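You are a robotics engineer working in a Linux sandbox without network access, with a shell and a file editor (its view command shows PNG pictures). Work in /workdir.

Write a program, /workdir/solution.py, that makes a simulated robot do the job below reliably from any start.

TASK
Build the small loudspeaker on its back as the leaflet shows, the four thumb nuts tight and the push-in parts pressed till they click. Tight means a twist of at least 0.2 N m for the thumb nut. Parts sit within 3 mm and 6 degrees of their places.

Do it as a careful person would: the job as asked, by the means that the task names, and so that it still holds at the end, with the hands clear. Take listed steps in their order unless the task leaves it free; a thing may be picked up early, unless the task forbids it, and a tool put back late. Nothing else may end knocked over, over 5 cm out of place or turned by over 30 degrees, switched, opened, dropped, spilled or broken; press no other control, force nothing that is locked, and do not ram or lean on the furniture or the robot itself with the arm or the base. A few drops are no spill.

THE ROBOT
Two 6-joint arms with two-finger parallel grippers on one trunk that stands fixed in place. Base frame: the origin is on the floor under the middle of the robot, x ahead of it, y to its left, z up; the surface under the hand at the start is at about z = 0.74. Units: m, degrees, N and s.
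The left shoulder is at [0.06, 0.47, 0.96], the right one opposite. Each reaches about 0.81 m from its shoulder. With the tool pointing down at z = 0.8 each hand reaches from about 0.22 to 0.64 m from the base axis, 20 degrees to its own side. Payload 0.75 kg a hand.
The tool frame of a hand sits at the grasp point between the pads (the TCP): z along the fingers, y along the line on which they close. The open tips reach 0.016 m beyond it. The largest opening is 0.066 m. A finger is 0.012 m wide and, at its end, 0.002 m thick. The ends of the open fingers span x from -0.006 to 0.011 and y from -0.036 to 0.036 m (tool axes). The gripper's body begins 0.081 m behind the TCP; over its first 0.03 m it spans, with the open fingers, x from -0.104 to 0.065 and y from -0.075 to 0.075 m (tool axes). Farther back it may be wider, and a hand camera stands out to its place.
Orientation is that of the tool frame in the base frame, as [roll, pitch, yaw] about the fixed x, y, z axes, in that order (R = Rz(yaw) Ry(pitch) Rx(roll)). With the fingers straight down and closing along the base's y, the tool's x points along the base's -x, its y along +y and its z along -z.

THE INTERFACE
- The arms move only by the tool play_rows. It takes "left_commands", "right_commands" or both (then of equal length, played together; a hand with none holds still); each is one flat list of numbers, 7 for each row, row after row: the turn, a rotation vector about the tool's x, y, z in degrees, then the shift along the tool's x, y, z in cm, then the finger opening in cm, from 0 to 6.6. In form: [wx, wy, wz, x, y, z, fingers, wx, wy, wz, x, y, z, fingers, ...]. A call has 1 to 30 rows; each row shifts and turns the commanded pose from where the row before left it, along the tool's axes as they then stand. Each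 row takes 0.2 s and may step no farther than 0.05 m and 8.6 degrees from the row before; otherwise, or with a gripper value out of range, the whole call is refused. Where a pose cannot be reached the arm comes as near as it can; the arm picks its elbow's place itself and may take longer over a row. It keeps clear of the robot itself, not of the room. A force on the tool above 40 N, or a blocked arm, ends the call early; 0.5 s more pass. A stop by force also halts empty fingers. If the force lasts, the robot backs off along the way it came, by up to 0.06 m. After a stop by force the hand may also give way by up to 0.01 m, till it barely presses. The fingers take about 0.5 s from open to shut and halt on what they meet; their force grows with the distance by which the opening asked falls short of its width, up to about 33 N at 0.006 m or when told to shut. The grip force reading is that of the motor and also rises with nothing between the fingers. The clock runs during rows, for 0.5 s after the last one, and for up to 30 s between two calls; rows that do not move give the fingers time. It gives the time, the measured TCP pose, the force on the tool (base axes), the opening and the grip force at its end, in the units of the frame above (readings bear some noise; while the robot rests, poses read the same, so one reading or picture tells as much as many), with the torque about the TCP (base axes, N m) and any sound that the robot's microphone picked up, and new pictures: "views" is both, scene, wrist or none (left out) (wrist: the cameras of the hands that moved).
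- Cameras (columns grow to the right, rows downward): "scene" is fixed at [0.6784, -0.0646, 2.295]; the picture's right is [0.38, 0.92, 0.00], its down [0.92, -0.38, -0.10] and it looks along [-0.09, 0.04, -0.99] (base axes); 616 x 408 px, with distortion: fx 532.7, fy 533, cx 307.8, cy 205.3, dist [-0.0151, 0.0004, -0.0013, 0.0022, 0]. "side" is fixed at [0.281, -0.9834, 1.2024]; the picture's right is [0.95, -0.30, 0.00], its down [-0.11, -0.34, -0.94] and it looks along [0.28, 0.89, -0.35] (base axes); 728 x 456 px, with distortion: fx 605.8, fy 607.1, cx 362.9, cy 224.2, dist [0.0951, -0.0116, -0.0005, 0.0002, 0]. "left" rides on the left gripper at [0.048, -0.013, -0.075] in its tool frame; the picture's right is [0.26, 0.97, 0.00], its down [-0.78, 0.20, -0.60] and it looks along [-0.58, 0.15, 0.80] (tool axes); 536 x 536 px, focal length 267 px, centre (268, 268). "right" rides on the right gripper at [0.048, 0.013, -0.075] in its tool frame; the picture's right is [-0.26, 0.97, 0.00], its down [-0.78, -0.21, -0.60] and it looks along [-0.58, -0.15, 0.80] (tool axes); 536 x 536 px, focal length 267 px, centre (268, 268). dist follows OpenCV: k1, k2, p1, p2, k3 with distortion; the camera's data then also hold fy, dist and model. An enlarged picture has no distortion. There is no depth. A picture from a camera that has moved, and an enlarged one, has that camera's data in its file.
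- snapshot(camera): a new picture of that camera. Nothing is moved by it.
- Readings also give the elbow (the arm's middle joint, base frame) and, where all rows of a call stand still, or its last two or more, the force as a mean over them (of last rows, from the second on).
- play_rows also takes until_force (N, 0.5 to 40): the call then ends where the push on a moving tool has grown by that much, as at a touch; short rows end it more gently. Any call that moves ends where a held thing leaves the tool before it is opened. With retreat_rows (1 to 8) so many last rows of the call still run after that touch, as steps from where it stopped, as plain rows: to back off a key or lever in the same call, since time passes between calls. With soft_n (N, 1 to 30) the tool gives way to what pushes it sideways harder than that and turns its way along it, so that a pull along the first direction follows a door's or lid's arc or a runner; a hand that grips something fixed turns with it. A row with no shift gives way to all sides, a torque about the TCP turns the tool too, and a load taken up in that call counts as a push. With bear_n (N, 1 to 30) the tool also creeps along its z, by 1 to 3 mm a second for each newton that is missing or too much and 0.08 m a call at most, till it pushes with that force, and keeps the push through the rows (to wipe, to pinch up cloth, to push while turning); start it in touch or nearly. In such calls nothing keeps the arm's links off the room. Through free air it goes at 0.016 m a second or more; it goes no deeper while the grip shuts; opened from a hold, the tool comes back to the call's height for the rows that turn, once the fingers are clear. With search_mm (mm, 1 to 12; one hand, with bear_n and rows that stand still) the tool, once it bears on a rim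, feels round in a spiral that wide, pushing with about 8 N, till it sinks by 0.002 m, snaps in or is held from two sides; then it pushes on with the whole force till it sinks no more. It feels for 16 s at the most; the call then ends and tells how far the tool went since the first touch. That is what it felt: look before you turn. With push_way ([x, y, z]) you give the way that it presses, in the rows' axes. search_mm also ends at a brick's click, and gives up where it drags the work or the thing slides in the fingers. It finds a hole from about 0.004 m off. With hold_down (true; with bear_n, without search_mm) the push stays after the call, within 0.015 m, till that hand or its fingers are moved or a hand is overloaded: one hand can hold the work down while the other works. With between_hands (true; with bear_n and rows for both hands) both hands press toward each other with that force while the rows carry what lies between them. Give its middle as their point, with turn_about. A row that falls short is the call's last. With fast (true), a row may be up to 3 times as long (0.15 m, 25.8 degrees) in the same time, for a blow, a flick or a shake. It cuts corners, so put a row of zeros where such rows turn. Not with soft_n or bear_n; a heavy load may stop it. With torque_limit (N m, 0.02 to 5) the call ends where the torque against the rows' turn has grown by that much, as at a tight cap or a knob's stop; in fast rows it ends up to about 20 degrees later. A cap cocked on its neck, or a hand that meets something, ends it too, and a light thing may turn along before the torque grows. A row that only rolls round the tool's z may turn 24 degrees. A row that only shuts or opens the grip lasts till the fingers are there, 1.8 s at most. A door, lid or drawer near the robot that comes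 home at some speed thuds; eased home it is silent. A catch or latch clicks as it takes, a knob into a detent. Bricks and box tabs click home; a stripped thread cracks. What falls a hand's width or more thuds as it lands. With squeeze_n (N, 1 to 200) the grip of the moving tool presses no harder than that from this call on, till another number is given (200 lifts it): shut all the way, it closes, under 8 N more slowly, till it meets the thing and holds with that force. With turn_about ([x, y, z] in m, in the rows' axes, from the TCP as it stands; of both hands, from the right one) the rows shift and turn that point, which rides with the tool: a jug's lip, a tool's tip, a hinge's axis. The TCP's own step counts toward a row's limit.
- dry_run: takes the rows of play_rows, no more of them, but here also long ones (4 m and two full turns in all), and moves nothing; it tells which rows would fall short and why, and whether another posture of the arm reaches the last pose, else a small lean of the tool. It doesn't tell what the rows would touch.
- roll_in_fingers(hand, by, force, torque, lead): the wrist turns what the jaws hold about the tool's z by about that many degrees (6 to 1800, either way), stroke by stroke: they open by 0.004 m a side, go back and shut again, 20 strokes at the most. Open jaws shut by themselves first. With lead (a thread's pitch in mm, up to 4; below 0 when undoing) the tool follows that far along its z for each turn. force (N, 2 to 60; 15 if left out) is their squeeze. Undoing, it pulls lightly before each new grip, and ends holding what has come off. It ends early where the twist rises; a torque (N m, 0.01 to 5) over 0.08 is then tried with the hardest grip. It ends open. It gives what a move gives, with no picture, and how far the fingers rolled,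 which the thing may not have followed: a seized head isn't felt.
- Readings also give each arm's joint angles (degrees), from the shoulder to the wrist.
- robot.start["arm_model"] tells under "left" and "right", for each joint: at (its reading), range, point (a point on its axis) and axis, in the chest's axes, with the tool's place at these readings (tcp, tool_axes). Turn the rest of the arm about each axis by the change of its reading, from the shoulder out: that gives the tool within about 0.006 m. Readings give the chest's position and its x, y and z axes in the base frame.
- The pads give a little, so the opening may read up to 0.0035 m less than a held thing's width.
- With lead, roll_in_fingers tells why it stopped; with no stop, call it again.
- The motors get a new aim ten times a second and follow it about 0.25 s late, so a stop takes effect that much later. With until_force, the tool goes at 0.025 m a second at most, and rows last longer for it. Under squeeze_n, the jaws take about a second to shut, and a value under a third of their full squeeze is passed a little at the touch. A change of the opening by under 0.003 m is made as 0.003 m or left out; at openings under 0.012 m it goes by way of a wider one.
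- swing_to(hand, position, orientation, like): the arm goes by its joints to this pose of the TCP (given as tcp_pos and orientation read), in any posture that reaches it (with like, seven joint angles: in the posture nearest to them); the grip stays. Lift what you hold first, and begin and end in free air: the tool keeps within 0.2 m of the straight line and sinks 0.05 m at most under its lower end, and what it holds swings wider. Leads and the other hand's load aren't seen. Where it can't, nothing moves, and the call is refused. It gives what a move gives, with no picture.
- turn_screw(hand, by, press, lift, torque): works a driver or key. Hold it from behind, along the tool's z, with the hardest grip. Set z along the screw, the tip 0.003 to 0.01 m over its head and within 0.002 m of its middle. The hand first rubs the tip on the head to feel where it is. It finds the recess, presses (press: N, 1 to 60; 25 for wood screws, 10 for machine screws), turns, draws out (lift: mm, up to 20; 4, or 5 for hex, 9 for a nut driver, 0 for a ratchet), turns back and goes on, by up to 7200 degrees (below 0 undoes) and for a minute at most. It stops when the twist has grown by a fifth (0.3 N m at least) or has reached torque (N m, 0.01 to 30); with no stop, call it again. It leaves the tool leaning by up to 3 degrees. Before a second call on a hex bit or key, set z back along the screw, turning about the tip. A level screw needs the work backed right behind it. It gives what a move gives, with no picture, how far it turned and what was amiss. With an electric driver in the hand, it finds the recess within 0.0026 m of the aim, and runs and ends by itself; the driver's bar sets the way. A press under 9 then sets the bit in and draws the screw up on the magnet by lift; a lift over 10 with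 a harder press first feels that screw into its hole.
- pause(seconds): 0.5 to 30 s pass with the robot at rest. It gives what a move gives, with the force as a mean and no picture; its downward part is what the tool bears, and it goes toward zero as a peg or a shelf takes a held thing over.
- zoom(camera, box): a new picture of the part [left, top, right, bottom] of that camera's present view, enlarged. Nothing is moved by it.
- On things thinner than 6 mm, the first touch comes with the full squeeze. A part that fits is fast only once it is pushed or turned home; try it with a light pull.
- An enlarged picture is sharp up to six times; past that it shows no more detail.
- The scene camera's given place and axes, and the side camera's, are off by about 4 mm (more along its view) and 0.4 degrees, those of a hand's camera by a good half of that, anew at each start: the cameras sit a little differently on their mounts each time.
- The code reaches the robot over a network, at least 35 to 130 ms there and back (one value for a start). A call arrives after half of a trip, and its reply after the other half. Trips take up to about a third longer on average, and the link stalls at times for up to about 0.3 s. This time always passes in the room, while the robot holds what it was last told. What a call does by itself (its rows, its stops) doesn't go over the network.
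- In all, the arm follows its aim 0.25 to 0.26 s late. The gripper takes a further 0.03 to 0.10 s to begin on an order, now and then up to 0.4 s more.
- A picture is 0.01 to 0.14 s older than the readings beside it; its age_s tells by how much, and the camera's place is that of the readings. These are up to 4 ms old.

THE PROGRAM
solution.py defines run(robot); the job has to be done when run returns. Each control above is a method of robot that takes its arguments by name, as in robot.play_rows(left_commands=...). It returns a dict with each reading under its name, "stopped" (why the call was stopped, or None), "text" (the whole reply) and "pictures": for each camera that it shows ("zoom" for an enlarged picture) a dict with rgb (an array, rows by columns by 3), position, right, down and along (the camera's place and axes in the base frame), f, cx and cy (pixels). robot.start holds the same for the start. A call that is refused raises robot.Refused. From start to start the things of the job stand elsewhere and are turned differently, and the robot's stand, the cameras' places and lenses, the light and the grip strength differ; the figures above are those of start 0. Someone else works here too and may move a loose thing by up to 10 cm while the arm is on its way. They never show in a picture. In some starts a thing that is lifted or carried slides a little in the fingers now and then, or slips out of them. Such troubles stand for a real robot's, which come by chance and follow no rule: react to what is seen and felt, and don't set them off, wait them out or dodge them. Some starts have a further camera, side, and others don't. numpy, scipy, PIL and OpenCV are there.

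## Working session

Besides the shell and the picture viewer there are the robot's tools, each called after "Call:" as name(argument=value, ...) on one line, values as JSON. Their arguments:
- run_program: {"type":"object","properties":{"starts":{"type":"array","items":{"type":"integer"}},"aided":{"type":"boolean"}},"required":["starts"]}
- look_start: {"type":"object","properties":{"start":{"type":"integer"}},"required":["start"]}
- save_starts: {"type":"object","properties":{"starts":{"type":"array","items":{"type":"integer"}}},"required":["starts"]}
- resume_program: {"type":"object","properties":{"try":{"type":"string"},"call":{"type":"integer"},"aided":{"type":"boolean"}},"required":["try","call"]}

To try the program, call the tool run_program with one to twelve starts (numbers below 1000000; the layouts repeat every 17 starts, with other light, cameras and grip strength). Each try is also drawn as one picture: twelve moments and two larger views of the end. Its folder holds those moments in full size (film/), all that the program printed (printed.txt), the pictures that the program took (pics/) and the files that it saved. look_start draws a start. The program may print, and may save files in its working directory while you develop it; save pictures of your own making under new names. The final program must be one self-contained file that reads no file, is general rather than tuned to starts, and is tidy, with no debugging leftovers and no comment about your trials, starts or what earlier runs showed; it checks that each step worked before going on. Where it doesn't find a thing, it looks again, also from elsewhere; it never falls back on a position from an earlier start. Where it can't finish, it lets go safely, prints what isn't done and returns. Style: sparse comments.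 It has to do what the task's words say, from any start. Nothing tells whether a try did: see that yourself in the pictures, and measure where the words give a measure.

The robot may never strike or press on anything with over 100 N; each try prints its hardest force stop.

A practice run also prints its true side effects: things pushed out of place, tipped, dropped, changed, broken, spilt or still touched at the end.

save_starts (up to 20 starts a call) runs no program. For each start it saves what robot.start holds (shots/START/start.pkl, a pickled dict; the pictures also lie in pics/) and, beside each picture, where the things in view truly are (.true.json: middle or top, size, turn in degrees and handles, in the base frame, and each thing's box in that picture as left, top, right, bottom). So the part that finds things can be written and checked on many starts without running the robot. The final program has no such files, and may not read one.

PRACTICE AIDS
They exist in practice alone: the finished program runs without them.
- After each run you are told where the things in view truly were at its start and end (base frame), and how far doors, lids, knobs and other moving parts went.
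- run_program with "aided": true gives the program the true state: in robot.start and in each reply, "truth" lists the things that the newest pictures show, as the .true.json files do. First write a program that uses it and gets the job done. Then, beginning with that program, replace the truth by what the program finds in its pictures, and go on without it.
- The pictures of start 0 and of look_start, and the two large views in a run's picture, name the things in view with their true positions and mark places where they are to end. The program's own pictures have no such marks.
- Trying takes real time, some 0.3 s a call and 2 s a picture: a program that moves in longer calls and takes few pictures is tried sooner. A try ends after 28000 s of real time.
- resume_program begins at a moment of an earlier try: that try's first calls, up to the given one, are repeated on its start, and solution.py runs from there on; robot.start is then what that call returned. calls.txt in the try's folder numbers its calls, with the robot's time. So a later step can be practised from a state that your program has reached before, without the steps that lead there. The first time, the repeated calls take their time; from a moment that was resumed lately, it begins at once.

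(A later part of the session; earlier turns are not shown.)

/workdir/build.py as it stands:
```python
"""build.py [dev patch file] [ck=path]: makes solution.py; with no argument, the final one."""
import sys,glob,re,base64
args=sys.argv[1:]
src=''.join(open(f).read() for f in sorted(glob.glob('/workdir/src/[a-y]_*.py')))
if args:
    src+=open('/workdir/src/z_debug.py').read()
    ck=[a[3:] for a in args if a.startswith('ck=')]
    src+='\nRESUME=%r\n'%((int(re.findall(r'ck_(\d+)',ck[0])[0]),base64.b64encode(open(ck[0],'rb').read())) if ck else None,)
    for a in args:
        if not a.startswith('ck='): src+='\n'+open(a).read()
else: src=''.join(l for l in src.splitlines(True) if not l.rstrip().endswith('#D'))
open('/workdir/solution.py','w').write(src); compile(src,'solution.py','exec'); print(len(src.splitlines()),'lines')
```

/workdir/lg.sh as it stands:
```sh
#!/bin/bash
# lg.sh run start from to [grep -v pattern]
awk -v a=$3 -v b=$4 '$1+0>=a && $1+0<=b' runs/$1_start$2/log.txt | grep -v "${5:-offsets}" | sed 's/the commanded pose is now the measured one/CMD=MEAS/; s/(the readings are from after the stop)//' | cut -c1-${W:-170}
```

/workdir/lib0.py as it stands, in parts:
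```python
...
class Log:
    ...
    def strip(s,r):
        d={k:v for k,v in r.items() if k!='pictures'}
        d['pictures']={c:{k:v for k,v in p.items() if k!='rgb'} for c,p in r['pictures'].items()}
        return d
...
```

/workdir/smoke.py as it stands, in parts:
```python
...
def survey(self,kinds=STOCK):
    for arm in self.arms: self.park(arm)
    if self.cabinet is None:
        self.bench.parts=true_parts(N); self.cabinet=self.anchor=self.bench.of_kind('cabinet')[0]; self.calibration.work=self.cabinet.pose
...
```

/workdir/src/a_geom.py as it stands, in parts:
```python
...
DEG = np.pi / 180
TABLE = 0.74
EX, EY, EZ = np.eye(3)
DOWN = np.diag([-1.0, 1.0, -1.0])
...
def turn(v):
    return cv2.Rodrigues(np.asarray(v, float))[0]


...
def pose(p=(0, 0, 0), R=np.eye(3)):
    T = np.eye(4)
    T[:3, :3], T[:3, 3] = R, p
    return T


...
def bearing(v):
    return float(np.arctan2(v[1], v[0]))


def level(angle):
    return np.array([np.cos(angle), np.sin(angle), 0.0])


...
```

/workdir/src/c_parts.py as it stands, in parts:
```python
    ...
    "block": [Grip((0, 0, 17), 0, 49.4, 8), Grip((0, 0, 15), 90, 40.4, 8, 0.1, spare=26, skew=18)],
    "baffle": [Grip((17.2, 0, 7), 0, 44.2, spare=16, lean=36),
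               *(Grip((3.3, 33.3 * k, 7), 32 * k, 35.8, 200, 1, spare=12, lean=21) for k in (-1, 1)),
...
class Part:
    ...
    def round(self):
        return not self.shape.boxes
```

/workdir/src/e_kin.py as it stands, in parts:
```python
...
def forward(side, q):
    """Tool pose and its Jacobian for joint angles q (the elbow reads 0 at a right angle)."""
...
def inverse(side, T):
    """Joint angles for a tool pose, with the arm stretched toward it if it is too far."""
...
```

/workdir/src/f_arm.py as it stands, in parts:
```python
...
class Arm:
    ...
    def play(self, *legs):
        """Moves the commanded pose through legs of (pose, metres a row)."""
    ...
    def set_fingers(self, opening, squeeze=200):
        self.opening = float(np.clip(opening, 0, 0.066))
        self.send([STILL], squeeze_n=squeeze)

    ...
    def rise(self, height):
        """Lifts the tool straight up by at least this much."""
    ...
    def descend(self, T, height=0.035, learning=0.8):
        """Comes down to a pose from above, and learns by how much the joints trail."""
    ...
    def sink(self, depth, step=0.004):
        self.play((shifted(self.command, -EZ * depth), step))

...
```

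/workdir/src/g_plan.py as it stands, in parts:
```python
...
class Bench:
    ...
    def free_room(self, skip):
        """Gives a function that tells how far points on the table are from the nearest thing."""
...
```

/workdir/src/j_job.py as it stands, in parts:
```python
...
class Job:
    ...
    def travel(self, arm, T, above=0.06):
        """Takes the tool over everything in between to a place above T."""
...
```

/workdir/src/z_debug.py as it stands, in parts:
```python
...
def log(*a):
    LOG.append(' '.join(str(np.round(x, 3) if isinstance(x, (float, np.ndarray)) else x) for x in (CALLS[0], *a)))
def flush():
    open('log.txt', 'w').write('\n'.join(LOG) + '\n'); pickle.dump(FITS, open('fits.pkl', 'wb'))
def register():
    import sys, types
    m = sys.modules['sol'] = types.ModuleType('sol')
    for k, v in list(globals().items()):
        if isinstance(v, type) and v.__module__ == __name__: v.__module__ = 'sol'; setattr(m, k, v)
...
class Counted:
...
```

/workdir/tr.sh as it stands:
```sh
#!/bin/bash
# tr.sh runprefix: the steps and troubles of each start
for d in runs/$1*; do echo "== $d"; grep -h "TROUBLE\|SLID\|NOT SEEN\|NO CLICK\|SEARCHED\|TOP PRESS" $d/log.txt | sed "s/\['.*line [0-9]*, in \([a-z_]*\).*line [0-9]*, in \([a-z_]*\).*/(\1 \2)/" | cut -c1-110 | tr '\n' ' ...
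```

```bash
cd /workdir && ./tr.sh 021; for d in runs/021*; do echo $d; grep CHECKPOINT $d/log.txt | tr '\n' ';'; echo; done
```

```text
== runs/021_start35
52 TROUBLE the left arm was stopped (sink play);224 TROUBLE it found no way there; nothing moved (call _answer);256 TROUBLE it found no way there; nothing moved (call _answer);288 TROUBLE it found no way there; nothing moved (call _answer);322 TROUBLE it found no way there; nothing moved (call _answer);
== runs/021_start36
48 TROUBLE the nut is not where it was (relay take);92 TROUBLE the cabinet is not where it was (move_cabinet view_work);133 TROUBLE it found no way there; nothing moved (call _answer);204 SEARCHED board 2.913;319 SEARCHED baffle -0.001;349 TROUBLE the nut slipped out of the fingers (send hear);404 TROUBLE the left arm was stopped (descend play);441 TROUBLE the left arm was stopped (descend play);477 TROUBLE the left arm was stopped (descend play);
== runs/021_start37
84 TROUBLE the cabinet is not where it was (move_cabinet view_work);151 TROUBLE the block is not where it was (install take);179 SLID;296 TROUBLE the nut slipped out of the fingers (send hear);346 TROUBLE the left arm was stopped (descend play);351 TROUBLE the left arm was stopped (sink play);383 TROUBLE the left arm was stopped (descend play);
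== runs/021_start38
194 SLID;221 TROUBLE the baffle slipped out of the fingers (send hear);258 SEARCHED baffle 13.928;261 TROUBLE the baffle does not go down into its place (install lay_in);393 TROUBLE the nut did not come tight (install screw_on);405 TROUBLE the cabinet is not to be seen (persist survey);414 TROUBLE the cabinet is not to be seen (persist survey);423 TROUBLE the cabinet is not to be seen (persist survey);
== runs/021_start39
108 TROUBLE the cabinet is not where it was (move_cabinet view_work);160 SEARCHED board -1.755;201 TROUBLE the block is not where it was (install take);257 TROUBLE it found no way there; nothing moved (call _answer);288 TROUBLE it found no way there; nothing moved (call _answer);352 SEARCHED baffle 1.172;375 TROUBLE the nut is not on its stud (install screw_on);414 TROUBLE the nut slipped out of the fingers (send hear);463 TROUBLE the left arm was stopped (descend play);495 SLID;498 TROUBLE the left arm was stopped (descend play);
== runs/021_start40
70 TROUBLE the cabinet is not where it was (move_cabinet view_work);175 SLID;205 TROUBLE the baffle is not where it was (install take);246 SEARCHED baffle 9.976;249 TROUBLE the baffle does not go down into its place (install lay_in);339 TROUBLE the nut is not on its stud (install screw_on);374 TROUBLE the nut slipped out of the fingers (send hear);441 TROUBLE the left arm was stopped (descend play);477 TROUBLE the left arm was stopped (descend play);
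== runs/021_start41
86 TROUBLE the cabinet is not where it was (move_cabinet view_work);190 SLID;324 TROUBLE the nut could not be brought within reach (persist install);354 TROUBLE the nut slipped out of the fingers (send hear);457 TROUBLE the nut could not be brought within reach (persist install);504 SLID;507 TROUBLE the left arm was stopped (descend play);
== runs/021_start43
184 LOAD NOT SEEN;185 TROUBLE the baffle slipped out of the fingers (send hear);212 TROUBLE the right arm was stopped (sink play);272 TROUBLE the baffle is not where it was (relay take);298 TROUBLE the baffle is not where it was (relay take);
== runs/021_start44
269 TROUBLE the nut slipped out of the fingers (send hear);290 SLID;295 TROUBLE the right arm was stopped (descend play);300 TROUBLE the right arm was stopped (sink play);334 TROUBLE the right arm was stopped (descend play);
== runs/021_start45
53 TROUBLE the cabinet is not where it was (move_cabinet view_work);198 SLID;220 LOAD NOT SEEN;221 TROUBLE the right arm was stopped (rise play);224 TROUBLE the right arm was stopped (rise play);225 TROUBLE the right arm was stopped (rise play);226 TROUBLE the right arm was stopped (rise play);
runs/021_start35
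40 CHECKPOINT surveyed;158 CHECKPOINT board;209 CHECKPOINT block;322 CHECKPOINT end;
runs/021_start36
44 CHECKPOINT surveyed;119 CHECKPOINT board;210 CHECKPOINT block;236 CHECKPOINT block;270 CHECKPOINT baffle;323 CHECKPOINT nut;477 CHECKPOINT end;
runs/021_start37
34 CHECKPOINT surveyed;120 CHECKPOINT board;146 CHECKPOINT block;186 CHECKPOINT block;219 CHECKPOINT baffle;253 CHECKPOINT nut;383 CHECKPOINT end;
runs/021_start38
40 CHECKPOINT surveyed;133 CHECKPOINT board;161 CHECKPOINT block;181 CHECKPOINT block;212 CHECKPOINT baffle;311 CHECKPOINT nut;423 CHECKPOINT end;
runs/021_start39
40 CHECKPOINT surveyed;133 CHECKPOINT board;166 CHECKPOINT block;196 CHECKPOINT block;241 CHECKPOINT baffle;356 CHECKPOINT nut;498 CHECKPOINT end;
runs/021_start40
40 CHECKPOINT surveyed;109 CHECKPOINT board;132 CHECKPOINT block;151 CHECKPOINT block;181 CHECKPOINT baffle;291 CHECKPOINT nut;477 CHECKPOINT end;
runs/021_start41
40 CHECKPOINT surveyed;99 CHECKPOINT board;149 CHECKPOINT block;173 CHECKPOINT block;206 CHECKPOINT baffle;237 CHECKPOINT nut;507 CHECKPOINT end;
runs/021_start43
40 CHECKPOINT surveyed;81 CHECKPOINT board;112 CHECKPOINT block;145 CHECKPOINT block;173 CHECKPOINT baffle;298 CHECKPOINT end;
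runs/021_start44
34 CHECKPOINT surveyed;98 CHECKPOINT board;128 CHECKPOINT block;160 CHECKPOINT block;209 CHECKPOINT baffle;242 CHECKPOINT nut;334 CHECKPOINT end;
runs/021_start45
40 CHECKPOINT surveyed;79 CHECKPOINT board;129 CHECKPOINT block;158 CHECKPOINT block;205 CHECKPOINT baffle;226 CHECKPOINT end;
```

```bash
cd /workdir && cat > x5.py <<'EOF'
def run(robot):
    robot = Counted(robot)
    global log_call
    D = []
    def log_call(arm, r):
        if not hasattr(arm, 'command'): return
        q = inverse(arm.side, arm.reading); J = forward(arm.side, q)[1]
        D.append(np.r_[inverse(arm.side, arm.command) - q, J.T @ np.r_[r[arm.side + '_ft_force'], r[arm.side + '_ft_torque']]])
        log('call', r['time_s'], (arm.reading[:3, 3] * 1000).round(1), r[arm.side + '_ft_force'], (D[-1][:6] / DEG).round(2), D[-1][6:].round(2), r['stopped'])
    try:
        register(); job = Job(robot); job.survey(); arm = job.arms[0]; cab = job.cabinet
        room = job.bench.free_room(Part('nut', np.eye(4)))
        for r in (0.52, 0.38):
            P = np.array([arm.shoulder + level(a * DEG) * r for a in range(-80, 10, 2)]); p = P[np.argmax(room(P) * (P[:, 0] > .3))]
            a = bearing(p - arm.shoulder)
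            T = pose((p[0], p[1], TABLE + 0.03), turn(EZ * a) @ DOWN)
            arm.set_fingers(0.02); job.travel(arm, T); arm.descend(T); arm.descend(T); arm.sink(0.022)
            q0 = inverse('left', arm.reading); J = forward('left', q0)[1]
            log('touch; heading', a / DEG)
            for F in (4, 10, 16, 22, 28, 34, 10, 0):
                try: arm.play((forward('left', q0 + arm.lead - arm.GIVE * J[2] * F)[0], 0.006))
                except Stopped: log('stopped')
                log('F', F)
            arm.rise(0.05)
    except Exception: log(traceback.format_exc()); print(traceback.format_exc()[-300:])
    D = np.array(D)
    for k in range(6):
        c = np.polyfit(D[:, k], D[:, 6 + k], 1); print(k, 'deg per Nm', 1 / c[0] / DEG, c[1], np.std(D[:, 6 + k] - np.polyval(c, D[:, k])))
    flush()
EOF
python3 build.py x5.py
```

```text
1765 lines
```

Call:
run_program(starts=[35,37])

```text
start 35: the program ran to its end; ended at 71 s after 39 calls; force stops 7, the hardest at 43 N; side effects: none; picture: runs/023_start35/film.png
truly, at the start (base frame, m): speaker cabinet middle [0.416, -0.154, 0.785], turned -174.0 degrees; damping block middle [0.647, -0.074, 0.752], turned -49.0 degrees; damping block middle [0.563, 0.009, 0.752], turned -76.0 degrees; speaker baffle middle [0.765, -0.413, 0.763], turned 154.0 degrees; crossover board middle [0.662, 0.113, 0.752], turned 125.0 degrees; thumb nut middle [0.59, -0.542, 0.747], turned 21.0 degrees; thumb nut middle [0.437, -0.358, 0.747], turned -43.0 degrees; thumb nut middle [0.399, -0.308, 0.747], turned 98.0 degrees; thumb nut middle [0.314, -0.357, 0.747], turned 64.0 degrees; woofer middle [0.362, 0.126, 0.775], turned -42.0 degrees; tweeter middle [0.526, 0.15, 0.756],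 turned -110.0 degrees; bass vent middle [0.505, 0.489, 0.755], turned -136.0 degrees; bass vent middle [0.5, 0.239, 0.755], turned 34.0 degrees; level knob middle [0.403, 0.015, 0.749], turned 5.0 degrees
truly, at the end (base frame, m): speaker cabinet middle [0.416, -0.154, 0.785], turned -174.0 degrees; damping block middle [0.647, -0.074, 0.752], turned -49.0 degrees; damping block middle [0.563, 0.009, 0.752], turned -76.0 degrees; speaker baffle middle [0.765, -0.413, 0.763], turned 154.0 degrees; crossover board middle [0.662, 0.113, 0.752], turned 125.0 degrees; thumb nut middle [0.59, -0.542, 0.747], turned 21.0 degrees; thumb nut middle [0.437, -0.358, 0.747], turned -43.0 degrees; thumb nut middle [0.399, -0.308, 0.747], turned 98.0 degrees; thumb nut middle [0.314, -0.357, 0.747], turned 64.0 degrees; woofer middle [0.362, 0.126, 0.775], turned -42.0 degrees; tweeter middle [0.526, 0.15, 0.756], turned -110.0 degrees; bass vent middle [0.505, 0.489, 0.755], turned -136.0 degrees; bass vent middle [0.5, 0.239, 0.755], turned 34.0 degrees; level knob middle [0.403, 0.015, 0.749], turned 5.0 degrees
0 deg per Nm -2.121074731641981 0.12425833425213471 0.3045870594595702
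1 deg per Nm -1.7930925234567057 -2.689941626602522 5.131139177810384
2 deg per Nm -0.7845166313946459 -1.0946972768351582 3.807121392839182
3 deg per Nm -139.5114608569044 0.12736247093630448 0.13874153445233808
4 deg per Nm -2.2991312793723315 -0.1532984933493217 1.3763582900951663
5 deg per Nm -8.927148543337964 0.0017035571791879144 0.04399771911749711

start 37: the program ran to its end; ended at 66 s after 36 calls; force stops 6, the hardest at 48 N; side effects: none; picture: runs/023_start37/film.png
truly, at the start (base frame, m): speaker cabinet middle [0.443, 0.127, 0.785], turned -177.0 degrees; damping block middle [0.487, 0.468, 0.752], turned -151.0 degrees; damping block middle [0.585, 0.517, 0.752], turned -174.0 degrees; speaker baffle middle [0.569, -0.345, 0.759], turned 41.0 degrees; crossover board middle [0.477, 0.32, 0.752], turned -50.0 degrees; thumb nut middle [0.528, -0.056, 0.747], turned 76.0 degrees; thumb nut middle [0.327, -0.007, 0.747], turned -90.0 degrees; thumb nut middle [0.432, -0.035, 0.747], turned -172.0 degrees; thumb nut middle [0.52, -0.15, 0.747], turned 167.0 degrees; woofer middle [0.335, 0.403, 0.775], turned 75.0 degrees; tweeter middle [0.612, 0.432, 0.756], turned 19.0 degrees; bass vent middle [0.705, 0.545, 0.755], turned -81.0 degrees; bass vent middle [0.774, 0.46, 0.755], turned 138.0 degrees; level knob middle [0.345, -0.133, 0.749], turned 71.0 degrees
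truly, at the end (base frame, m): speaker cabinet middle [0.443, 0.127, 0.785], turned -177.0 degrees; damping block middle [0.487, 0.468, 0.752], turned -151.0 degrees; damping block middle [0.585, 0.517, 0.752], turned -174.0 degrees; speaker baffle middle [0.569, -0.345, 0.759], turned 41.0 degrees; crossover board middle [0.477, 0.32, 0.752], turned -50.0 degrees; thumb nut middle [0.528, -0.056, 0.747], turned 76.0 degrees; thumb nut middle [0.327, -0.007, 0.747], turned -90.0 degrees; thumb nut middle [0.432, -0.035, 0.747], turned -172.0 degrees; thumb nut middle [0.52, -0.15, 0.747], turned 167.0 degrees; woofer middle [0.335, 0.403, 0.775], turned 75.0 degrees; tweeter middle [0.612, 0.432, 0.756], turned 19.0 degrees; bass vent middle [0.705, 0.545, 0.755], turned -81.0 degrees; bass vent middle [0.774, 0.46, 0.755], turned 138.0 degrees; level knob middle [0.345, -0.133, 0.749], turned 71.0 degrees; leaflet middle [0.792, 0.197, 0.873], turned -91.0 degrees
0 deg per Nm -1.765362793339421 0.047413308411587765 0.33668473307616054
1 deg per Nm -1.2346659633600168 -2.7417462595131052 4.987254520599213
2 deg per Nm -0.5789937140377385 -1.2542337814025206 3.1127397709681266
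3 deg per Nm -10.06089091646974 0.00918915472103842 0.1102692001482594
4 deg per Nm -1.9474681898061104 -0.11023377427193913 1.2008059757783776
5 deg per Nm -10.473190777363063 0.03430550001962954 0.04168066075007097
```

```bash
cd /workdir; grep -v "cand\|found\|fit " runs/023_start35/log.txt | cut -c1-190 | sed 's/  */ /g'
```

```text
1 call 2.1 [ 60.4 178.6 982.1] [0.5, -10.9, 2.0] [-0.16 -1.71 0.16 0.12 -0.04 0.41] [ 0.18 -0.08 -3.4 -0.01 -1.9 -0.04] None
2 call 4.1 [ 61.2 -179.6 983. ] [-0.2, 10.6, 3.0] [ 0.18 -1.55 0.16 0.09 -0.32 -0.45] [ 0.02 -0.37 -3.58 0.16 -1.84 0.05] None
12 call 22.8 [ 59.9 180.6 982.5] [1.1, -6.7, 2.3] [ 0.08 -1.26 -0.23 -0.09 -0.01 0.41] [ 0.33 -0.27 -2.31 0.16 -1.09 -0.01] None
13 call 25.2 [566.1 379.4 823.7] [-14.5, 2.3, 1.8] [ 0.19 -0.35 -0.67 -0.11 -0.38 -0.07] [-0.13 1.34 4.48 -0.08 3.2 -0.02] None
14 call 27.2 [571.6 379.9 770.6] [3.5, -0.3, 4.8] [-0.07 -0.08 -0.22 -0.22 -0.11 -0.01] [ 0.12 -2.9 -2.21 0.16 -0.44 0.04] None
14 descend miss [-0.5 0.2 0.6] [0.1 -0.1 0.1] lead [-0.1 -0.1 -0.2 -0.2 -0.1 -0.1]
15 call 29.5 [572.4 380.2 767.2] [-3.2, 1.3, 4.2] [-0.21 -0.72 0.42 0.04 -0.53 -0.4 ] [ 0.27 -1.25 0.38 0.22 0.96 0.11] None
15 descend miss [0.3 0.5 -2.8] [-0.1 0.4 -0.1] lead [-0.2 -0.6 0.3 -0. -0.5 -0.3]
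16 call 31.5 [573.2 380. 755.9] [-4.0, 1.7, 16.3] [-0.17 0.63 0.08 -0.08 -1.03 -0.1 ] [ 0.59 -7.1 -2.13 0.22 1.37 -0.08] None
16 touch; heading -10.0
17 call 32.3 [573.2 380. 755.9] [12.5, -0.8, 15.1] [-0.19 0.28 0.72 -0.01 -0.45 -0.23] [ 0.72 -10.08 -7.97 0.31 -2.16 -0.01] None
17 F 4
18 call 33.5 [573.2 380.1 755.6] [12.6, -2.0, 23.1] [-0.16 1.69 1.07 -0.13 -0.08 -0.14] [ 0.14 -14.36 -10.19 0.18 -2.28 -0.03] None
18 F 10
19 call 34.8 [573.4 380. 755.1] [17.8, -2.5, 32.9] [-0.11 2.97 1.64 -0.25 0.1 -0.03] [ 0.36 -20.57 -14.6 0.51 -3.37 -0.04] None
19 F 16
20 call 35.8 [573.2 380. 756. ] [-0.7, -0.8, 5.1] [-0.11 4.48 2.05 -0.25 0.21 -0.03] [-0.46 -2.72 -1.29 -0.04 -0.08 -0.01] stopped in row 2 (left hand): the force on the tool passed its 
20 stopped
20 F 22
21 call 39.3 [573. 379.9 756.1] [-0.3, -0.6, 4.7] [-0.1 6.02 2.21 -0.25 0.73 -0.21] [-0.34 -2.63 -1.37 -0.02 -0.2 0.01] stopped in row 13 (left hand): the force on the tool passed its
21 stopped
21 F 28
22 call 42.6 [572.9 379.9 756.1] [-2.5, -0.1, 5.5] [-0.02 7.6 2.28 -0.49 1.41 -0.1 ] [-0.31 -2.57 -0.74 0.04 0.26 0.03] stopped in row 14 (left hand): the force on the tool passed its
22 stopped
22 F 34
23 call 44.1 [572.7 379.9 756.1] [-0.3, 0.5, 10.7] [-0.13 2.2 0.14 -0.13 0.94 -0.31] [ 0.17 -5.52 -2.64 0.12 0.01 0.06] None
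23 F 10
24 call 45.7 [572.4 379.2 757.4] [-9.0, 1.6, 1.6] [-0.01 -0.12 -0.32 -0.25 0. -0.03] [-0.03 1.01 2.85 0.02 1.82 0.03] None
24 F 0
25 call 47.0 [569.5 379.5 806.3] [-1.2, 0.1, -6.3] [ 0.01 -1.99 -0.22 -0.23 0.27 -0.14] [-0.08 3.18 1.81 -0.03 -0.05 0.02] None
26 call 47.8 [570. 379.2 807. ] [3.2, -0.1, -7.1] [ 0.04 -1.96 -0.13 -0.23 0.24 -0.12] [ 0.22 2.97 0.63 0.08 -0.88 0.02] None
27 call 49.5 [417.5 355.4 815.5] [11.4, -2.8, -4.3] [-0.23 -2.35 0.25 -0. -0.2 -0.02] [ 0.24 0.16 -3.57 0.22 -2.13 0.07] None
28 call 51.6 [422.5 352.2 772.2] [0.7, 0.9, 4.7] [-0.18 -0.25 0.27 -0.01 -0.36 -0.13] [ 0.33 -1.55 -0.76 0.24 0.23 0.08] None
28 descend miss [1.1 -0.4 2.2] [-0.1 -0.4 0.2] lead [-0.2 -0.3 0.3 -0. -0.4 -0.2]
29 call 53.8 [421.8 352.6 772. ] [2.1, -0.5, 4.5] [-0.05 -0.02 0.29 -0.48 -0.59 0.23] [-0.01 -1.83 -1.51 0.13 -0.15 0.08] None
29 descend miss [0.4 0.0 2.0] [0.3 -0.2 -0.1] lead [-0.1 -0.1 0.3 -0.4 -0.5 0.1]
30 call 55.6 [421.5 352.8 755.7] [-6.2, 3.1, 25.1] [-0.06 0.9 0.17 -0.51 -1.4 0.55] [ 0.51 -7.56 -1. 0.15 1.94 -0.12] None
30 touch; heading -18.0
31 call 56.5 [421.5 352.8 755.7] [2.4, 1.0, 21.4] [-0.08 0.56 0.58 -0.39 -0.55 0.25] [ 0.71 -8.27 -4.51 0.32 -0.14 -0.07] None
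31 F 4
32 call 57.6 [421.5 352.8 755.6] [4.7, -0.8, 29.5] [-0.08 1.58 0.85 -0.39 -0.24 0.26] [ 0.3 -11.84 -7.12 0.33 -0.63 -0.04] None
32 F 10
33 call 59.0 [421.3 352.8 756.1] [-3.8, 1.8, 4.4] [-0.01 2.67 1.16 -0.56 -0.15 0.45] [ 0.23 -1.04 0.8 0.08 0.61 -0.03] stopped in row 2 (left hand): the force on the tool passed its l
33 stopped
33 F 16
34 call 61.3 [421.3 352.9 756.1] [-3.3, 1.5, 4.4] [-0.13 3.68 1.5 -0.23 0. 0.17] [ 0.22 -1.17 0.54 0.02 0.48 -0.06] stopped in row 7 (left hand): the force on the tool passed its l
34 stopped
34 F 22
35 call 64.0 [421.2 352.8 756.1] [-2.9, 2.0, 4.3] [-0.06 4.72 1.76 -0.41 0.3 0.39] [ 0.41 -1.19 0.44 0.12 0.42 -0.03] stopped in row 9 (left hand): the force on the tool passed its l
35 stopped
35 F 28
36 call 66.7 [421.1 352.9 756.2] [-3.9, 0.6, 2.9] [-0.18 5.75 2.08 -0.06 0.45 -0.2 ] [-0.18 -0.59 0.89 -0.11 0.48 -0.06] stopped in row 10 (left hand): the force on the tool passed its 
36 stopped
36 F 34
37 call 67.9 [421.1 352.8 756. ] [-0.5, 0.8, 16.1] [-0.16 1.88 0.34 -0.07 0.47 -0.19] [ 0.18 -5.98 -2.65 0.24 0.09 0.05] None
37 F 10
38 call 69.2 [420.5 352.6 756.8] [-8.4, 4.4, 2.7] [-0.11 0.31 -0.18 -0.06 -0.17 -0.04] [0.59 0.54 3.27 0.18 1.53 0.01] None
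38 F 0
39 call 70.4 [416.8 354.6 813.7] [-1.4, -0.6, -7.1] [-0.22 -1.54 -0.25 -0.04 0.15 -0.18] [-0.41 2.57 1.72 -0.08 -0.06 0.03] None
```

```bash
cd /workdir && cat > /tmp/r.py <<'EOF'
import re,numpy as np
np.set_printoptions(precision=3,suppress=True,linewidth=200)
for s in (35,37):
    D=[]
    for l in open(f'runs/023_start{s}/log.txt'):
        if ' call ' in l and l.strip().endswith('None') and int(l.split()[0])>12:
            b=re.findall(r'\[(.*?)\]',l); D.append(np.array([float(x) for x in (b[2]+' '+b[3]).split()]))
    D=np.array(D)
    for k in range(6):
        c=np.polyfit(D[:,6+k],D[:,k],1); print(s,k,c,np.std(D[:,k]-np.polyval(c,D[:,6+k])).round(2),np.corrcoef(D[:,k],D[:,6+k])[0,1].round(2))
EOF
python3 /tmp/r.py; grep -v "cand\|found\|fit " runs/023_start37/log.txt | cut -c1-150 | sed 's/  */ /g' | tail -32
```

```text
35 0 [-0.097 -0.076] 0.1 -0.28
35 1 [-0.187 -0.634] 0.8 -0.83
35 2 [-0.107 -0.002] 0.18 -0.94
35 3 [-0.075 -0.165] 0.16 -0.07
35 4 [-0.101 -0.202] 0.48 -0.31
35 5 [-2.133 -0.022] 0.17 -0.58
37 0 [-0.051 -0.044] 0.07 -0.25
37 1 [-0.21  -0.553] 0.78 -0.86
37 2 [-0.132 -0.079] 0.27 -0.89
37 3 [-0.139 -0.176] 0.12 -0.1
37 4 [-0.129 -0.043] 0.5 -0.29
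37 5 [-0.292 -0.043] 0.1 -0.13
20 F 10
21 call 44.1 [570.9 361.9 758.9] [-14.4, 2.8, 1.4] [-0.03 -0.12 0.13 -0.17 -0.23 0.08] [-0.15 1.89 4.51 0.02 2.59 0.02] None
21 F 0
22 call 45.3 [564.9 363.6 810.4] [-2.8, 0.0, -6.7] [-0.07 -1.4 -0.81 -0.16 0.38 0.02] [-0.34 3.58 2.4 -0.01 0.23 0.04] None
23 call 46.0 [564.8 363.5 811.7] [-4.4, 0.3, -7.1] [-0.06 -1.33 -0.66 -0.16 0.07 0.03] [-0.33 3.99 3. -0.06 0.51 0.01] None
24 call 47.6 [392.7 295. 816.1] [11.9, -5.5, -3.0] [-0.26 -2.29 0.31 0. -0.22 0.04] [ 0.29 -0.44 -4.32 0.02 -2.32 -0.04] None
25 call 49.8 [396.6 290.3 771.5] [3.9, -3.3, 5.2] [ 0.07 -0.15 0.08 -0.28 -0.06 -0.16] [-0.48 -2.59 -2.82 -0.07 -0.67 0.07] None
25 descend miss [1.1 -1.3 1.5] [-0.1 -0.3 -0.3] lead [ 0. -0.2 0.1 -0.3 -0.1 -0.1]
26 call 51.9 [396.3 291.7 770.4] [3.9, -1.2, 4.3] [-0.02 -0.24 0.3 -0.28 -0.34 0.01] [ 0.2 -2.06 -2.22 0.19 -0.47 0.09] None
26 descend miss [0.8 0.1 0.4] [0.0 0.1 0.2] lead [-0. -0.2 0.3 -0.3 -0.3 -0. ]
27 call 53.7 [395.8 291.8 756.7] [-4.8, 3.5, 28.3] [ 0. 1.09 0.15 -0.31 -1.52 0.06] [ 0.26 -8.95 -1.99 -0.03 1.8 0.06] None
27 touch; heading -28.0
28 call 54.5 [395.7 291.9 756.8] [4.2, -1.0, 21.7] [-0.01 0.48 0.42 -0.28 -0.14 -0.02] [ 0.3 -8.67 -5.38 0.14 -0.41 0.11] None
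28 F 4
29 call 55.5 [395.8 292.1 756.7] [6.1, -1.9, 26.6] [-0.1 1.43 0.86 -0.12 -0.12 -0.24] [ 0.4 -11.08 -7.31 0.02 -0.95 0.05] None
29 F 10
30 call 56.8 [395.7 292.2 757. ] [-0.3, -0.6, 4.5] [-0.11 2.53 1.1 -0.12 0.14 -0.24] [-0.29 -2. -1.12 -0.13 -0.29 0.04] stopped in row 2 (left 
30 stopped
30 F 16
31 call 58.8 [395.7 292.2 756.6] [4.8, -0.8, 32.2] [-0.05 3.46 1.45 -0.28 0.34 -0.06] [ 0.44 -13.42 -8.18 0.12 -1.21 0.14] None
31 F 22
32 call 60.0 [395.7 292.2 757. ] [0.5, -1.0, 3.3] [-0.11 4.52 1.81 -0.12 0.42 -0.14] [-0.26 -1.64 -1.2 -0.12 -0.38 0.01] stopped in row 2 (left h
32 stopped
32 F 28
33 call 62.5 [395.7 292.3 757. ] [-0.1, -0.6, 4.0] [-0.07 5.53 2.15 -0.29 0.57 0.03] [-0.29 -1.73 -0.99 -0.07 -0.22 0.07] stopped in row 10 (left
33 stopped
33 F 34
34 call 63.7 [395.6 292.2 756.9] [0.2, -0.2, 11.8] [-0.1 1.65 0.47 -0.12 0.45 -0.24] [-0.1 -4.85 -2.6 0.02 -0.38 0.07] None
34 F 10
35 call 64.8 [394.3 292.1 757. ] [-1.3, 1.8, 0.4] [-0.05 0.07 -0.28 0.04 0.15 -0.12] [ 0.41 0.34 0.88 0.07 0.48 -0.04] None
35 F 0
36 call 66.0 [390.9 293. 813.7] [-2.0, 1.4, -7.5] [ 0.07 -1.46 -0.44 0.05 0.54 0. ] [0.11 2.89 2.3 0.02 0.17 0. ] None
```

```bash
cd /workdir && W=150 ./lg.sh 021 38 243 262 "offsets\|fit "; echo; W=150 ./lg.sh 021 40 231 250 "offsets\|fit "
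```

```text
243 call r 309.6 [ 574.8 -560.9  787.4] 43.2 [-1.5, 0.3, -9.9] 0.01 -64.5
244 call r 311.8 [304.6  33.2 908.3] 43.2 [-10.9, -22.2, -7.6] 0.0 -109.7
245 hold baffle [  2.  -17.2  18.8] [ 0.01  -0.003 -1.   ]
245 ALIGN baffle 0 [1.8 -0.2 53.7] [-0.5 0.5 -0.4]
245 TRUTH baffle [0.304, 0.056, 0.902] -95.0 1 [0.888, 0.915]
246 call r 314.7 [304.3  36.8 861.2] 43.2 [1.1, 4.9, 2.6] -0.06 -109.9
246 descend miss [1.0 2.4 6.7] [0.8 -0.2 0.1] lead [-0.1  0.3  0.3 -0.2 -0.2 -0.1]
247 hold baffle [  2.  -17.2  18.9] [ 0.01  -0.002 -1.   ]
247 ALIGN baffle 1 [2.1 4.0 7.1] [0.9 -0.1 -0.0]
247 TRUTH baffle [0.304, 0.06, 0.855] -94.0 1 [0.84, 0.87]
248 call r 318.8 [303.5  34.8 853. ] 43.2 [2.1, 3.9, 1.9] -0.04 -109.5
248 descend miss [0.2 0.4 -1.7] [-0.2 0.0 -0.2] lead [-0.1  0.   0.5 -0.1 -0.3 -0.3]
249 hold baffle [  2.  -17.2  19. ] [ 0.009 -0.004 -1.   ]
249 ALIGN baffle 2 [1.1 1.4 -1.1] [-0.3 -0.1 -0.4]
249 TRUTH baffle [0.303, 0.058, 0.846] -94.0 1 [0.834, 0.859]
250 call r 322.2 [302.7  32.5 848. ] 43.2 [4.7, 9.5, 0.5] -0.01 -110.2
250 descend miss [-1.0 -1.6 -6.4] [-0.6 0.4 0.1] lead [-0.1 -0.2  0.4 -0.2 -0.3 -0.2]
251 hold baffle [  2.  -17.2  19. ] [ 0.009 -0.004 -1.   ]
251 ALIGN baffle 3 [-0.3 -0.7 -6.2] [-0.4 0.5 0.1]
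251 TRUTH baffle [0.302, 0.056, 0.841] -94.0 1 [0.828, 0.855]
252 call r 325.8 [303.7  33.7 849.8] 43.2 [3.9, 7.5, 1.7] -0.12 -109.9
252 descend miss [-0.1 -0.5 -4.2] [-0.3 0.1 -0.2] lead [-0.1 -0.4  0.4 -0.2 -0.3 -0.3]
253 hold baffle [  2.  -17.2  19. ] [ 0.002 -0.005 -1.   ]
253 ALIGN baffle 4 [0.8 0.5 -4.2] [-0.4 -0.3 -0.2]
253 TRUTH baffle [0.303, 0.057, 0.843] -94.0 0 [0.831, 0.855]
254 call r 329.9 [303.4  33.7 851.2] 43.2 [4.3, 10.6, 1.0] -0.05 -110.2
254 descend miss [-0.5 -0.5 -2.9] [-0.3 0.2 -0.1] lead [-0.1 -0.5  0.4 -0.2 -0.3 -0.3]
255 hold baffle [  2.  -17.2  19. ] [-0.001 -0.005 -1.   ]
255 ALIGN baffle 5 [0.5 0.7 -2.9] [-0.2 0.1 -0.1]
255 TRUTH baffle [0.303, 0.057, 0.844] -94.0 1 [0.831, 0.857]
256 call r 333.5 [305.   35.1 849. ] 43.2 [2.2, 4.1, 15.0] -0.05 -110.2
256 ENTERED baffle 20.173 rim 19.0
257 call r 345.4 [304.7  31.6 842.7] 43.6 [-3.7, -8.1, -2.1] -0.01 -111.0 the right tool went since the first touch: [-0.0003, -0.0031, -0.0063] stopp
258 call r 346.2 [304.7  31.6 842.7] 43.6 [5.2, 9.7, 4.6] -0.06 -111.0
258 SEARCHED baffle 13.928
259 call r 347.7 [305.   31.7 842.2] 43.6 [-0.8, 1.4, 18.6] -0.1 -111.0
259 SUNK baffle 13.633
260 call r 349.9 [304.9  31.6 842.2] 43.6 [-6.7, -11.5, 11.9] -0.08 -111.0
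261 call r 350.6 [304.8  31.7 842.1] 43.6 [1.8, 4.7, 5.0] 0.0 -111.0
261 BORE 13.533
261 TROUBLE the baffle does not go down into its place ['Traceback (most recent call last):', '  File "solution.py", line 1630, in persist', '    retu
262 call r 352.1 [301.5  28.8 865.2] 43.6 [-3.0, -3.9, -8.0] 0.02 -111.0

231 call r 314.9 [297.5  35.6 859.9] 43.0 [1.3, 3.2, 0.7] -0.03 -114.2
231 descend miss [0.2 1.3 8.2] [0.6 -0.2 -0.3] lead [-0.1  0.1  0.5 -0.2 -0.5 -0.1]
232 hold baffle [  4.2 -17.1  14. ] [-0.001 -0.    -1.   ]
232 ALIGN baffle 1 [-2.0 1.6 9.2] [0.3 -0.1 -0.4]
232 TRUTH baffle [0.303, 0.051, 0.856] -93.0 0 [0.844, 0.869]
233 call r 318.1 [297.8  34.6 850.4] 43.0 [0.6, 3.6, 1.9] -0.02 -114.8
233 descend miss [0.2 0.5 -0.6] [0.1 -0.0 0.1] lead [-0.   0.   0.5 -0.2 -0.4 -0.1]
234 hold baffle [  4.1 -17.   14.1] [-0.    -0.002 -1.   ]
234 ALIGN baffle 2 [-1.7 0.7 -0.2] [-0.1 0.1 0.1]
234 TRUTH baffle [0.303, 0.05, 0.847] -93.0 0 [0.835, 0.86]
235 call r 321.8 [298.   32.6 847.1] 43.0 [3.6, 7.2, 0.8] 0.0 -114.7
235 descend miss [0.4 -1.5 -3.9] [-0.2 0.1 -0.1] lead [ 0.  -0.   0.3 -0.2 -0.2 -0. ]
236 hold baffle [  4.1 -17.   14.1] [-0.001 -0.002 -1.   ]
236 ALIGN baffle 3 [-1.2 -1.5 -4.0] [-0.3 0.3 -0.2]
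236 TRUTH baffle [0.303, 0.048, 0.843] -93.0 0 [0.831, 0.856]
237 call r 324.9 [297.1  35.7 852.5] 43.0 [1.0, 3.5, 1.6] 0.0 -114.4
237 descend miss [-0.1 1.7 1.3] [-0.0 0.0 -0.1] lead [-0.  -0.2  0.6 -0.2 -0.4 -0.1]
238 hold baffle [  4.2 -17.   14. ] [-0.001 -0.001 -1.   ]
238 ALIGN baffle 4 [-2.3 1.5 1.8] [-0.1 0.1 -0.2]
238 TRUTH baffle [0.302, 0.051, 0.849] -93.0 0 [0.837, 0.861]
239 call r 328.1 [298.1  33.3 848. ] 43.0 [1.6, 6.2, 0.1] -0.01 -114.9
239 descend miss [0.7 -0.9 -2.9] [-0.2 -0.0 0.2] lead [ 0.  -0.2  0.6 -0.2 -0.4 -0. ]
240 hold baffle [  4.2 -17.   14.1] [-0.001 -0.002 -1.   ]
240 ALIGN baffle 5 [0.3 -0.5 -3.2] [-0.4 0.1 -0.6]
240 TRUTH baffle [0.303, 0.049, 0.844] -93.0 0 [0.832, 0.857]
241 call r 331.6 [295.4  33.5 847.3] 43.0 [3.7, 9.5, 0.8] -0.03 -115.4
241 descend miss [-0.7 -0.1 -4.3] [-0.5 -0.1 0.2] lead [-0.  -0.4  0.6 -0.1 -0.4 -0.1]
242 hold baffle [  4.2 -17.   14.1] [-0.002 -0.002 -1.   ]
242 ALIGN baffle 6 [-2.2 -0.4 -4.0] [-0.5 -0.0 0.1]
242 TRUTH baffle [0.3, 0.049, 0.844] -92.0 0 [0.831, 0.856]
243 call r 334.5 [295.4  33.4 846.3] 43.0 [4.6, 11.1, 1.1] 0.09 -115.7
243 descend miss [-0.3 -0.7 -5.1] [-0.3 0.1 0.1] lead [-0.  -0.5  0.6 -0.1 -0.3 -0. ]
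244 call r 336.3 [296.6  34.1 845.6] 43.0 [2.8, 6.7, 14.2] -0.02 -115.7
244 ENTERED baffle 19.325 rim 19.0
245 call r 341.5 [297.8  32.7 834.9] 43.0 [-4.2, -8.3, -1.5] 0.03 -116.0 the right tool went since the first touch: [0.0011, -0.0012, -0.0111] stopped
246 call r 342.3 [297.8  32.7 834.9] 43.0 [-1.4, -2.3, 1.6] 0.01 -116.0
246 SEARCHED baffle 9.976
247 call r 343.5 [298.7  33.8 834.7] 43.0 [0.3, -1.0, 15.8] -0.06 -115.8
247 SUNK baffle 9.913
248 call r 345.7 [298.7  33.8 834.7] 43.0 [-2.1, -5.1, 9.7] -0.09 -115.7
249 call r 346.5 [298.8  33.8 834.5] 43.0 [-0.2, -3.6, 1.7] 0.01 -115.6
249 BORE 9.686
249 TROUBLE the baffle does not go down into its place ['Traceback (most recent call last):', '  File "solution.py", line 1630, in persist', '    retu
250 call r 347.9 [297.4  30.1 856.4] 43.0 [0.0, -0.1, -9.1] 0.04 -115.5
```

```bash
cd /workdir && sed -i 's/Grip((17.2, 0, 7), 0, 44.2, spare=16, lean=36)/Grip((17.2, 0, 7), 0, 44.2, spare=16, lean=21)/' src/c_parts.py && (timeout 570 python3 sim_plan.py 1 2 6 9 > /tmp/p1.txt & timeout 570 python3 sim_plan.py 11 15 4 13 > /tmp/p2.txt; wait; cat /tmp/p1.txt /tmp/p2.txt)
```

```text
1 [0.3  0.02] 90 turn -96 woofer>l0 knob>l0 haul:r11 board>l41 BOl block>r41 BLr block>r41 BLr baffle>r28(2.2) BAr NUr nut>r41 NUl NUr nut>r41 NUl TWl WOl vent>l35 VEl vent>l35 VEl KNl 10 s
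2 [0.3  0.06] -90 turn -1 nut>l0 nut>r10 haul:l11 board>l41 BOl BLl BLl baffle>r20 BAr NUl NUr nut>r41 NUl NUr TWl WOl vent>l35 VEl vent>l0 vent>l35 VEl knob>l41 KNl 10 s
6 [0.3  0.04] -90 turn -88 board>l0 haul:l11 BOl BLl BLl baffle>r20(1) BAr nut>r41 NUl NUr nut>r41 NUl NUr TWl WOl vent>l35 VEl vent>l35 VEl KNr 8 s
9 [0.3  0.03] 90 turn 5 block>l10(0.1) haul:r11 BOl BLl BLl baffle>r20 BAr NUr nut>r41 NUl NUr nut>r35 NUl TWl woofer>l41 WOl vent>l0(2) vent>l35 VEl vent>l35 vent>l35 VEl knob>r41 KNl 13 s
11 [0.3  0.05] -90 turn -39 haul:l11 board>l41 BOl BLl block>l28 BLl baffle>r35(2.4) BAr nut>r41 NUl NUr nut>r41 NUl nut>r35 NUr tweeter>l20 TWl WOl vent>l35 VEl vent>l0 vent>l35 VEl KNr 11 s
15 [0.3  0.05] -90 turn -79 woofer>l0 tweeter>l20 haul:l11 BOl BLl block>l20 BLl baffle>r20(2) BAr nut>r41 NUl NUr nut>r41 NUl NUr TWl WOl vent>l0 vent>l35 VEl vent>l28(2) vent>l35 VEl KNr 9 s
4 [0.3  0.06] -90 turn -3 board>l0 vent>l0 vent>l35 knob>r10 haul:r11 BOl BLl BLl BAr nut>r41 NUl NUr nut>r41 NUl NUr tweeter>l41 TWl WOl VEl vent>l35 VEl KNr 10 s
13 [0.3  0.06] -90 turn 4 haul:l11 board>r41(0.7) BOr BLl BLl baffle>r20 BAr nut>l41 NUl NUr nut>r35 NUl NUr tweeter>l10 TWl woofer>l20 WOl vent>l35 VEl vent>l35 VEl KNl 8 s
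```

```bash
cd /workdir && for d in runs/021*; do grep -h -A2 "SEATED" $d/log.txt | grep -v "cabinet\|^--\|CHECK" | cut -c1-90 | paste - - | sed "s/^/${d: -2} /"; done; grep -h "hold \|fit " runs/021*/log.txt | awk '$2=="fit"{k=$4;q=$6} $2=="hold"{print k,q}' | sort | awk '{a[$1]=a[$1]" "$2} END{for(k in a){n=split(a[k],b," "); print k,n,b[1],b[int(n*.1)+1],b[int(n*.5)],b[n]}}'
```

```text
35 209 SEATED board 0.884 [0.1 -0.3 0.5] [-0.2 -0.2 0.1]	209 TRUTH board [0.294, 0.09, 0.77] 89.0 0 [0.757, 0.782]
36 210 SEATED board 0.882 [-2.0 -1.6 4.2] [-6.3 2.2 -4.7]	210 TRUTH board [0.298, -0.02, 0.774] -96.0 7 [0.756, 0.791]
36 236 SEATED block 0.824 [0.1 -1.2 -0.7] [0.1 -0.0 -0.0]	236 TRUTH block [0.281, 0.102, 0.762] -92.0 0 [0.75, 0.774]
36 270 SEATED block 0.813 [0.4 -0.3 2.4] [-1.9 1.4 -1.8]	270 TRUTH block [0.328, 0.101, 0.765] -92.0 7 [0.75, 0.78]
36 323 SEATED baffle 0.745 [0.1 -0.1 0.2] [-0.1 0.0 0.0]	323 TRUTH baffle [0.304, 0.049, 0.824] -92.0 0 [0.812, 0.835]
37 146 SEATED board 0.925 [0.0 -0.4 0.8] [0.1 0.0 0.1]	146 TRUTH board [0.297, -0.019, 0.77] -92.0 0 [0.757, 0.782]
37 186 SEATED block 0.864 [-0.7 -0.0 -1.1] [0.0 -0.7 -0.4]	186 TRUTH block [0.276, 0.105, 0.762] -92.0 0 [0.75, 0.774]
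37 219 SEATED block 0.946 [0.0 1.5 -0.5] [-0.2 1.0 -0.3]	219 TRUTH block [0.324, 0.105, 0.762] 88.0 0 [0.75, 0.774]
37 253 SEATED baffle 0.785 [0.0 -0.0 0.1] [-0.0 -0.1 0.0]	253 TRUTH baffle [0.299, 0.054, 0.824] -92.0 0 [0.812, 0.835]
38 161 SEATED board 0.873 [-0.0 0.2 0.4] [0.2 -0.1 0.4]	161 TRUTH board [0.297, -0.015, 0.77] -94.0 0 [0.757, 0.782]
38 181 SEATED block 0.841 [-0.8 -0.7 -0.8] [0.3 -0.9 0.7]	181 TRUTH block [0.282, 0.107, 0.762] 87.0 0 [0.75, 0.774]
38 212 SEATED block 0.754 [0.7 -1.2 -0.8] [-0.6 -4.4 0.1]	212 TRUTH block [0.331, 0.104, 0.765] 86.0 9 [0.75, 0.78]
38 311 SEATED baffle 0.777 [0.0 0.0 0.0] [-0.0 -0.1 -0.0]	311 TRUTH baffle [0.302, 0.053, 0.824] -94.0 0 [0.812, 0.835]
39 166 SEATED board 0.951 [-0.0 -0.2 -0.6] [0.3 -0.2 -0.8]	166 TRUTH board [0.296, -0.023, 0.769] -91.0 0 [0.756, 0.781]
39 196 SEATED block 0.851 [-0.5 0.2 -0.9] [-0.1 -0.6 -0.0]	196 TRUTH block [0.274, 0.102, 0.762] 89.0 0 [0.75, 0.774]
39 241 SEATED block 0.794 [0.8 -0.3 -0.5] [-0.0 0.6 0.5]	241 TRUTH block [0.322, 0.102, 0.762] 90.0 0 [0.75, 0.774]
39 356 SEATED baffle 0.839 [0.0 -0.1 0.1] [-0.1 0.0 0.0]	356 TRUTH baffle [0.295, 0.048, 0.824] -91.0 0 [0.812, 0.835]
40 132 SEATED board 0.943 [-0.2 0.3 0.7] [0.2 -0.1 0.7]	132 TRUTH board [0.301, -0.023, 0.77] -92.0 0 [0.757, 0.782]
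40 151 SEATED block 0.865 [-0.7 0.6 -1.0] [-0.5 -0.8 -0.1]	151 TRUTH block [0.283, 0.101, 0.762] 87.0 0 [0.75, 0.774]
40 181 SEATED block 0.791 [0.6 0.1 -0.9] [-1.0 -4.5 1.6]	181 TRUTH block [0.332, 0.098, 0.765] -92.0 9 [0.75, 0.78]
40 291 SEATED baffle 0.797 [0.0 0.0 0.1] [0.0 0.0 -0.0]	291 TRUTH baffle [0.304, 0.048, 0.824] -93.0 0 [0.812, 0.835]
41 149 SEATED board 0.879 [-0.3 -0.0 0.7] [0.3 0.0 0.1]	149 TRUTH board [0.313, -0.022, 0.77] -104.0 0 [0.757, 0.782]
41 173 SEATED block 0.815 [-1.1 -0.2 -1.2] [0.1 -0.0 -0.6]	173 TRUTH block [0.319, 0.101, 0.762] 75.0 0 [0.75, 0.774]
41 206 SEATED block 0.751 [0.4 -0.8 2.7] [-1.0 1.8 -0.9]	206 TRUTH block [0.366, 0.089, 0.765] -104.0 7 [0.75, 0.78]
41 237 SEATED baffle 0.785 [0.0 -0.0 0.1] [-0.0 -0.1 0.0]	237 TRUTH baffle [0.332, 0.047, 0.824] -104.0 0 [0.812, 0.835]
43 112 SEATED board 0.892 [-0.2 -0.6 0.3] [-0.5 -0.0 -0.1]	112 TRUTH board [0.301, 0.103, 0.77] 93.0 0 [0.757, 0.782]
43 145 SEATED block 0.823 [-2.0 1.8 4.1] [-0.9 4.3 0.2]	145 TRUTH block [0.328, -0.009, 0.765] -87.0 9 [0.75, 0.78]
43 173 SEATED block 0.883 [-0.2 1.0 -0.2] [1.2 4.4 -0.3]	173 TRUTH block [0.282, -0.011, 0.765] 92.0 9 [0.75, 0.78]
44 128 SEATED board 0.885 [0.3 -0.0 0.4] [-0.3 -0.2 0.0]	128 TRUTH board [0.297, 0.093, 0.77] 87.0 0 [0.757, 0.782]
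44 160 SEATED block 0.92 [0.6 1.0 0.1] [-0.6 0.8 -0.1]	160 TRUTH block [0.313, -0.025, 0.762] 86.0 0 [0.75, 0.774]
44 209 SEATED block 0.883 [-0.4 -1.1 -0.3] [0.0 -1.2 0.4]	209 TRUTH block [0.263, -0.017, 0.762] -94.0 0 [0.75, 0.774]
44 242 SEATED baffle 0.824 [0.0 0.0 0.1] [0.0 0.1 0.0]	242 TRUTH baffle [0.291, 0.032, 0.824] 86.0 0 [0.812, 0.835]
45 129 SEATED board 0.886 [0.2 -0.5 0.6] [0.2 0.0 -0.4]	129 TRUTH board [0.3, -0.021, 0.77] -91.0 0 [0.757, 0.782]
45 158 SEATED block 0.85 [-1.6 0.6 1.0] [0.8 1.5 -0.3]	158 TRUTH block [0.277, 0.102, 0.762] 89.0 0 [0.75, 0.774]
45 205 SEATED block 0.857 [0.7 0.8 -0.6] [-0.3 1.3 0.5]	205 TRUTH block [0.325, 0.102, 0.762] -90.0 0 [0.75, 0.774]
woofer 5 0.88 0.88 0.88 0.92
nut 162 0.73 0.79 0.91 1.0
board 81 0.73 0.81 0.86 0.98
block 136 0.6 0.67 0.78 0.92
knob 6 0.54 0.54 0.63 0.81
baffle 85 0.63 0.66 0.79 0.96
vent 8 0.72 0.72 0.85 0.95
```

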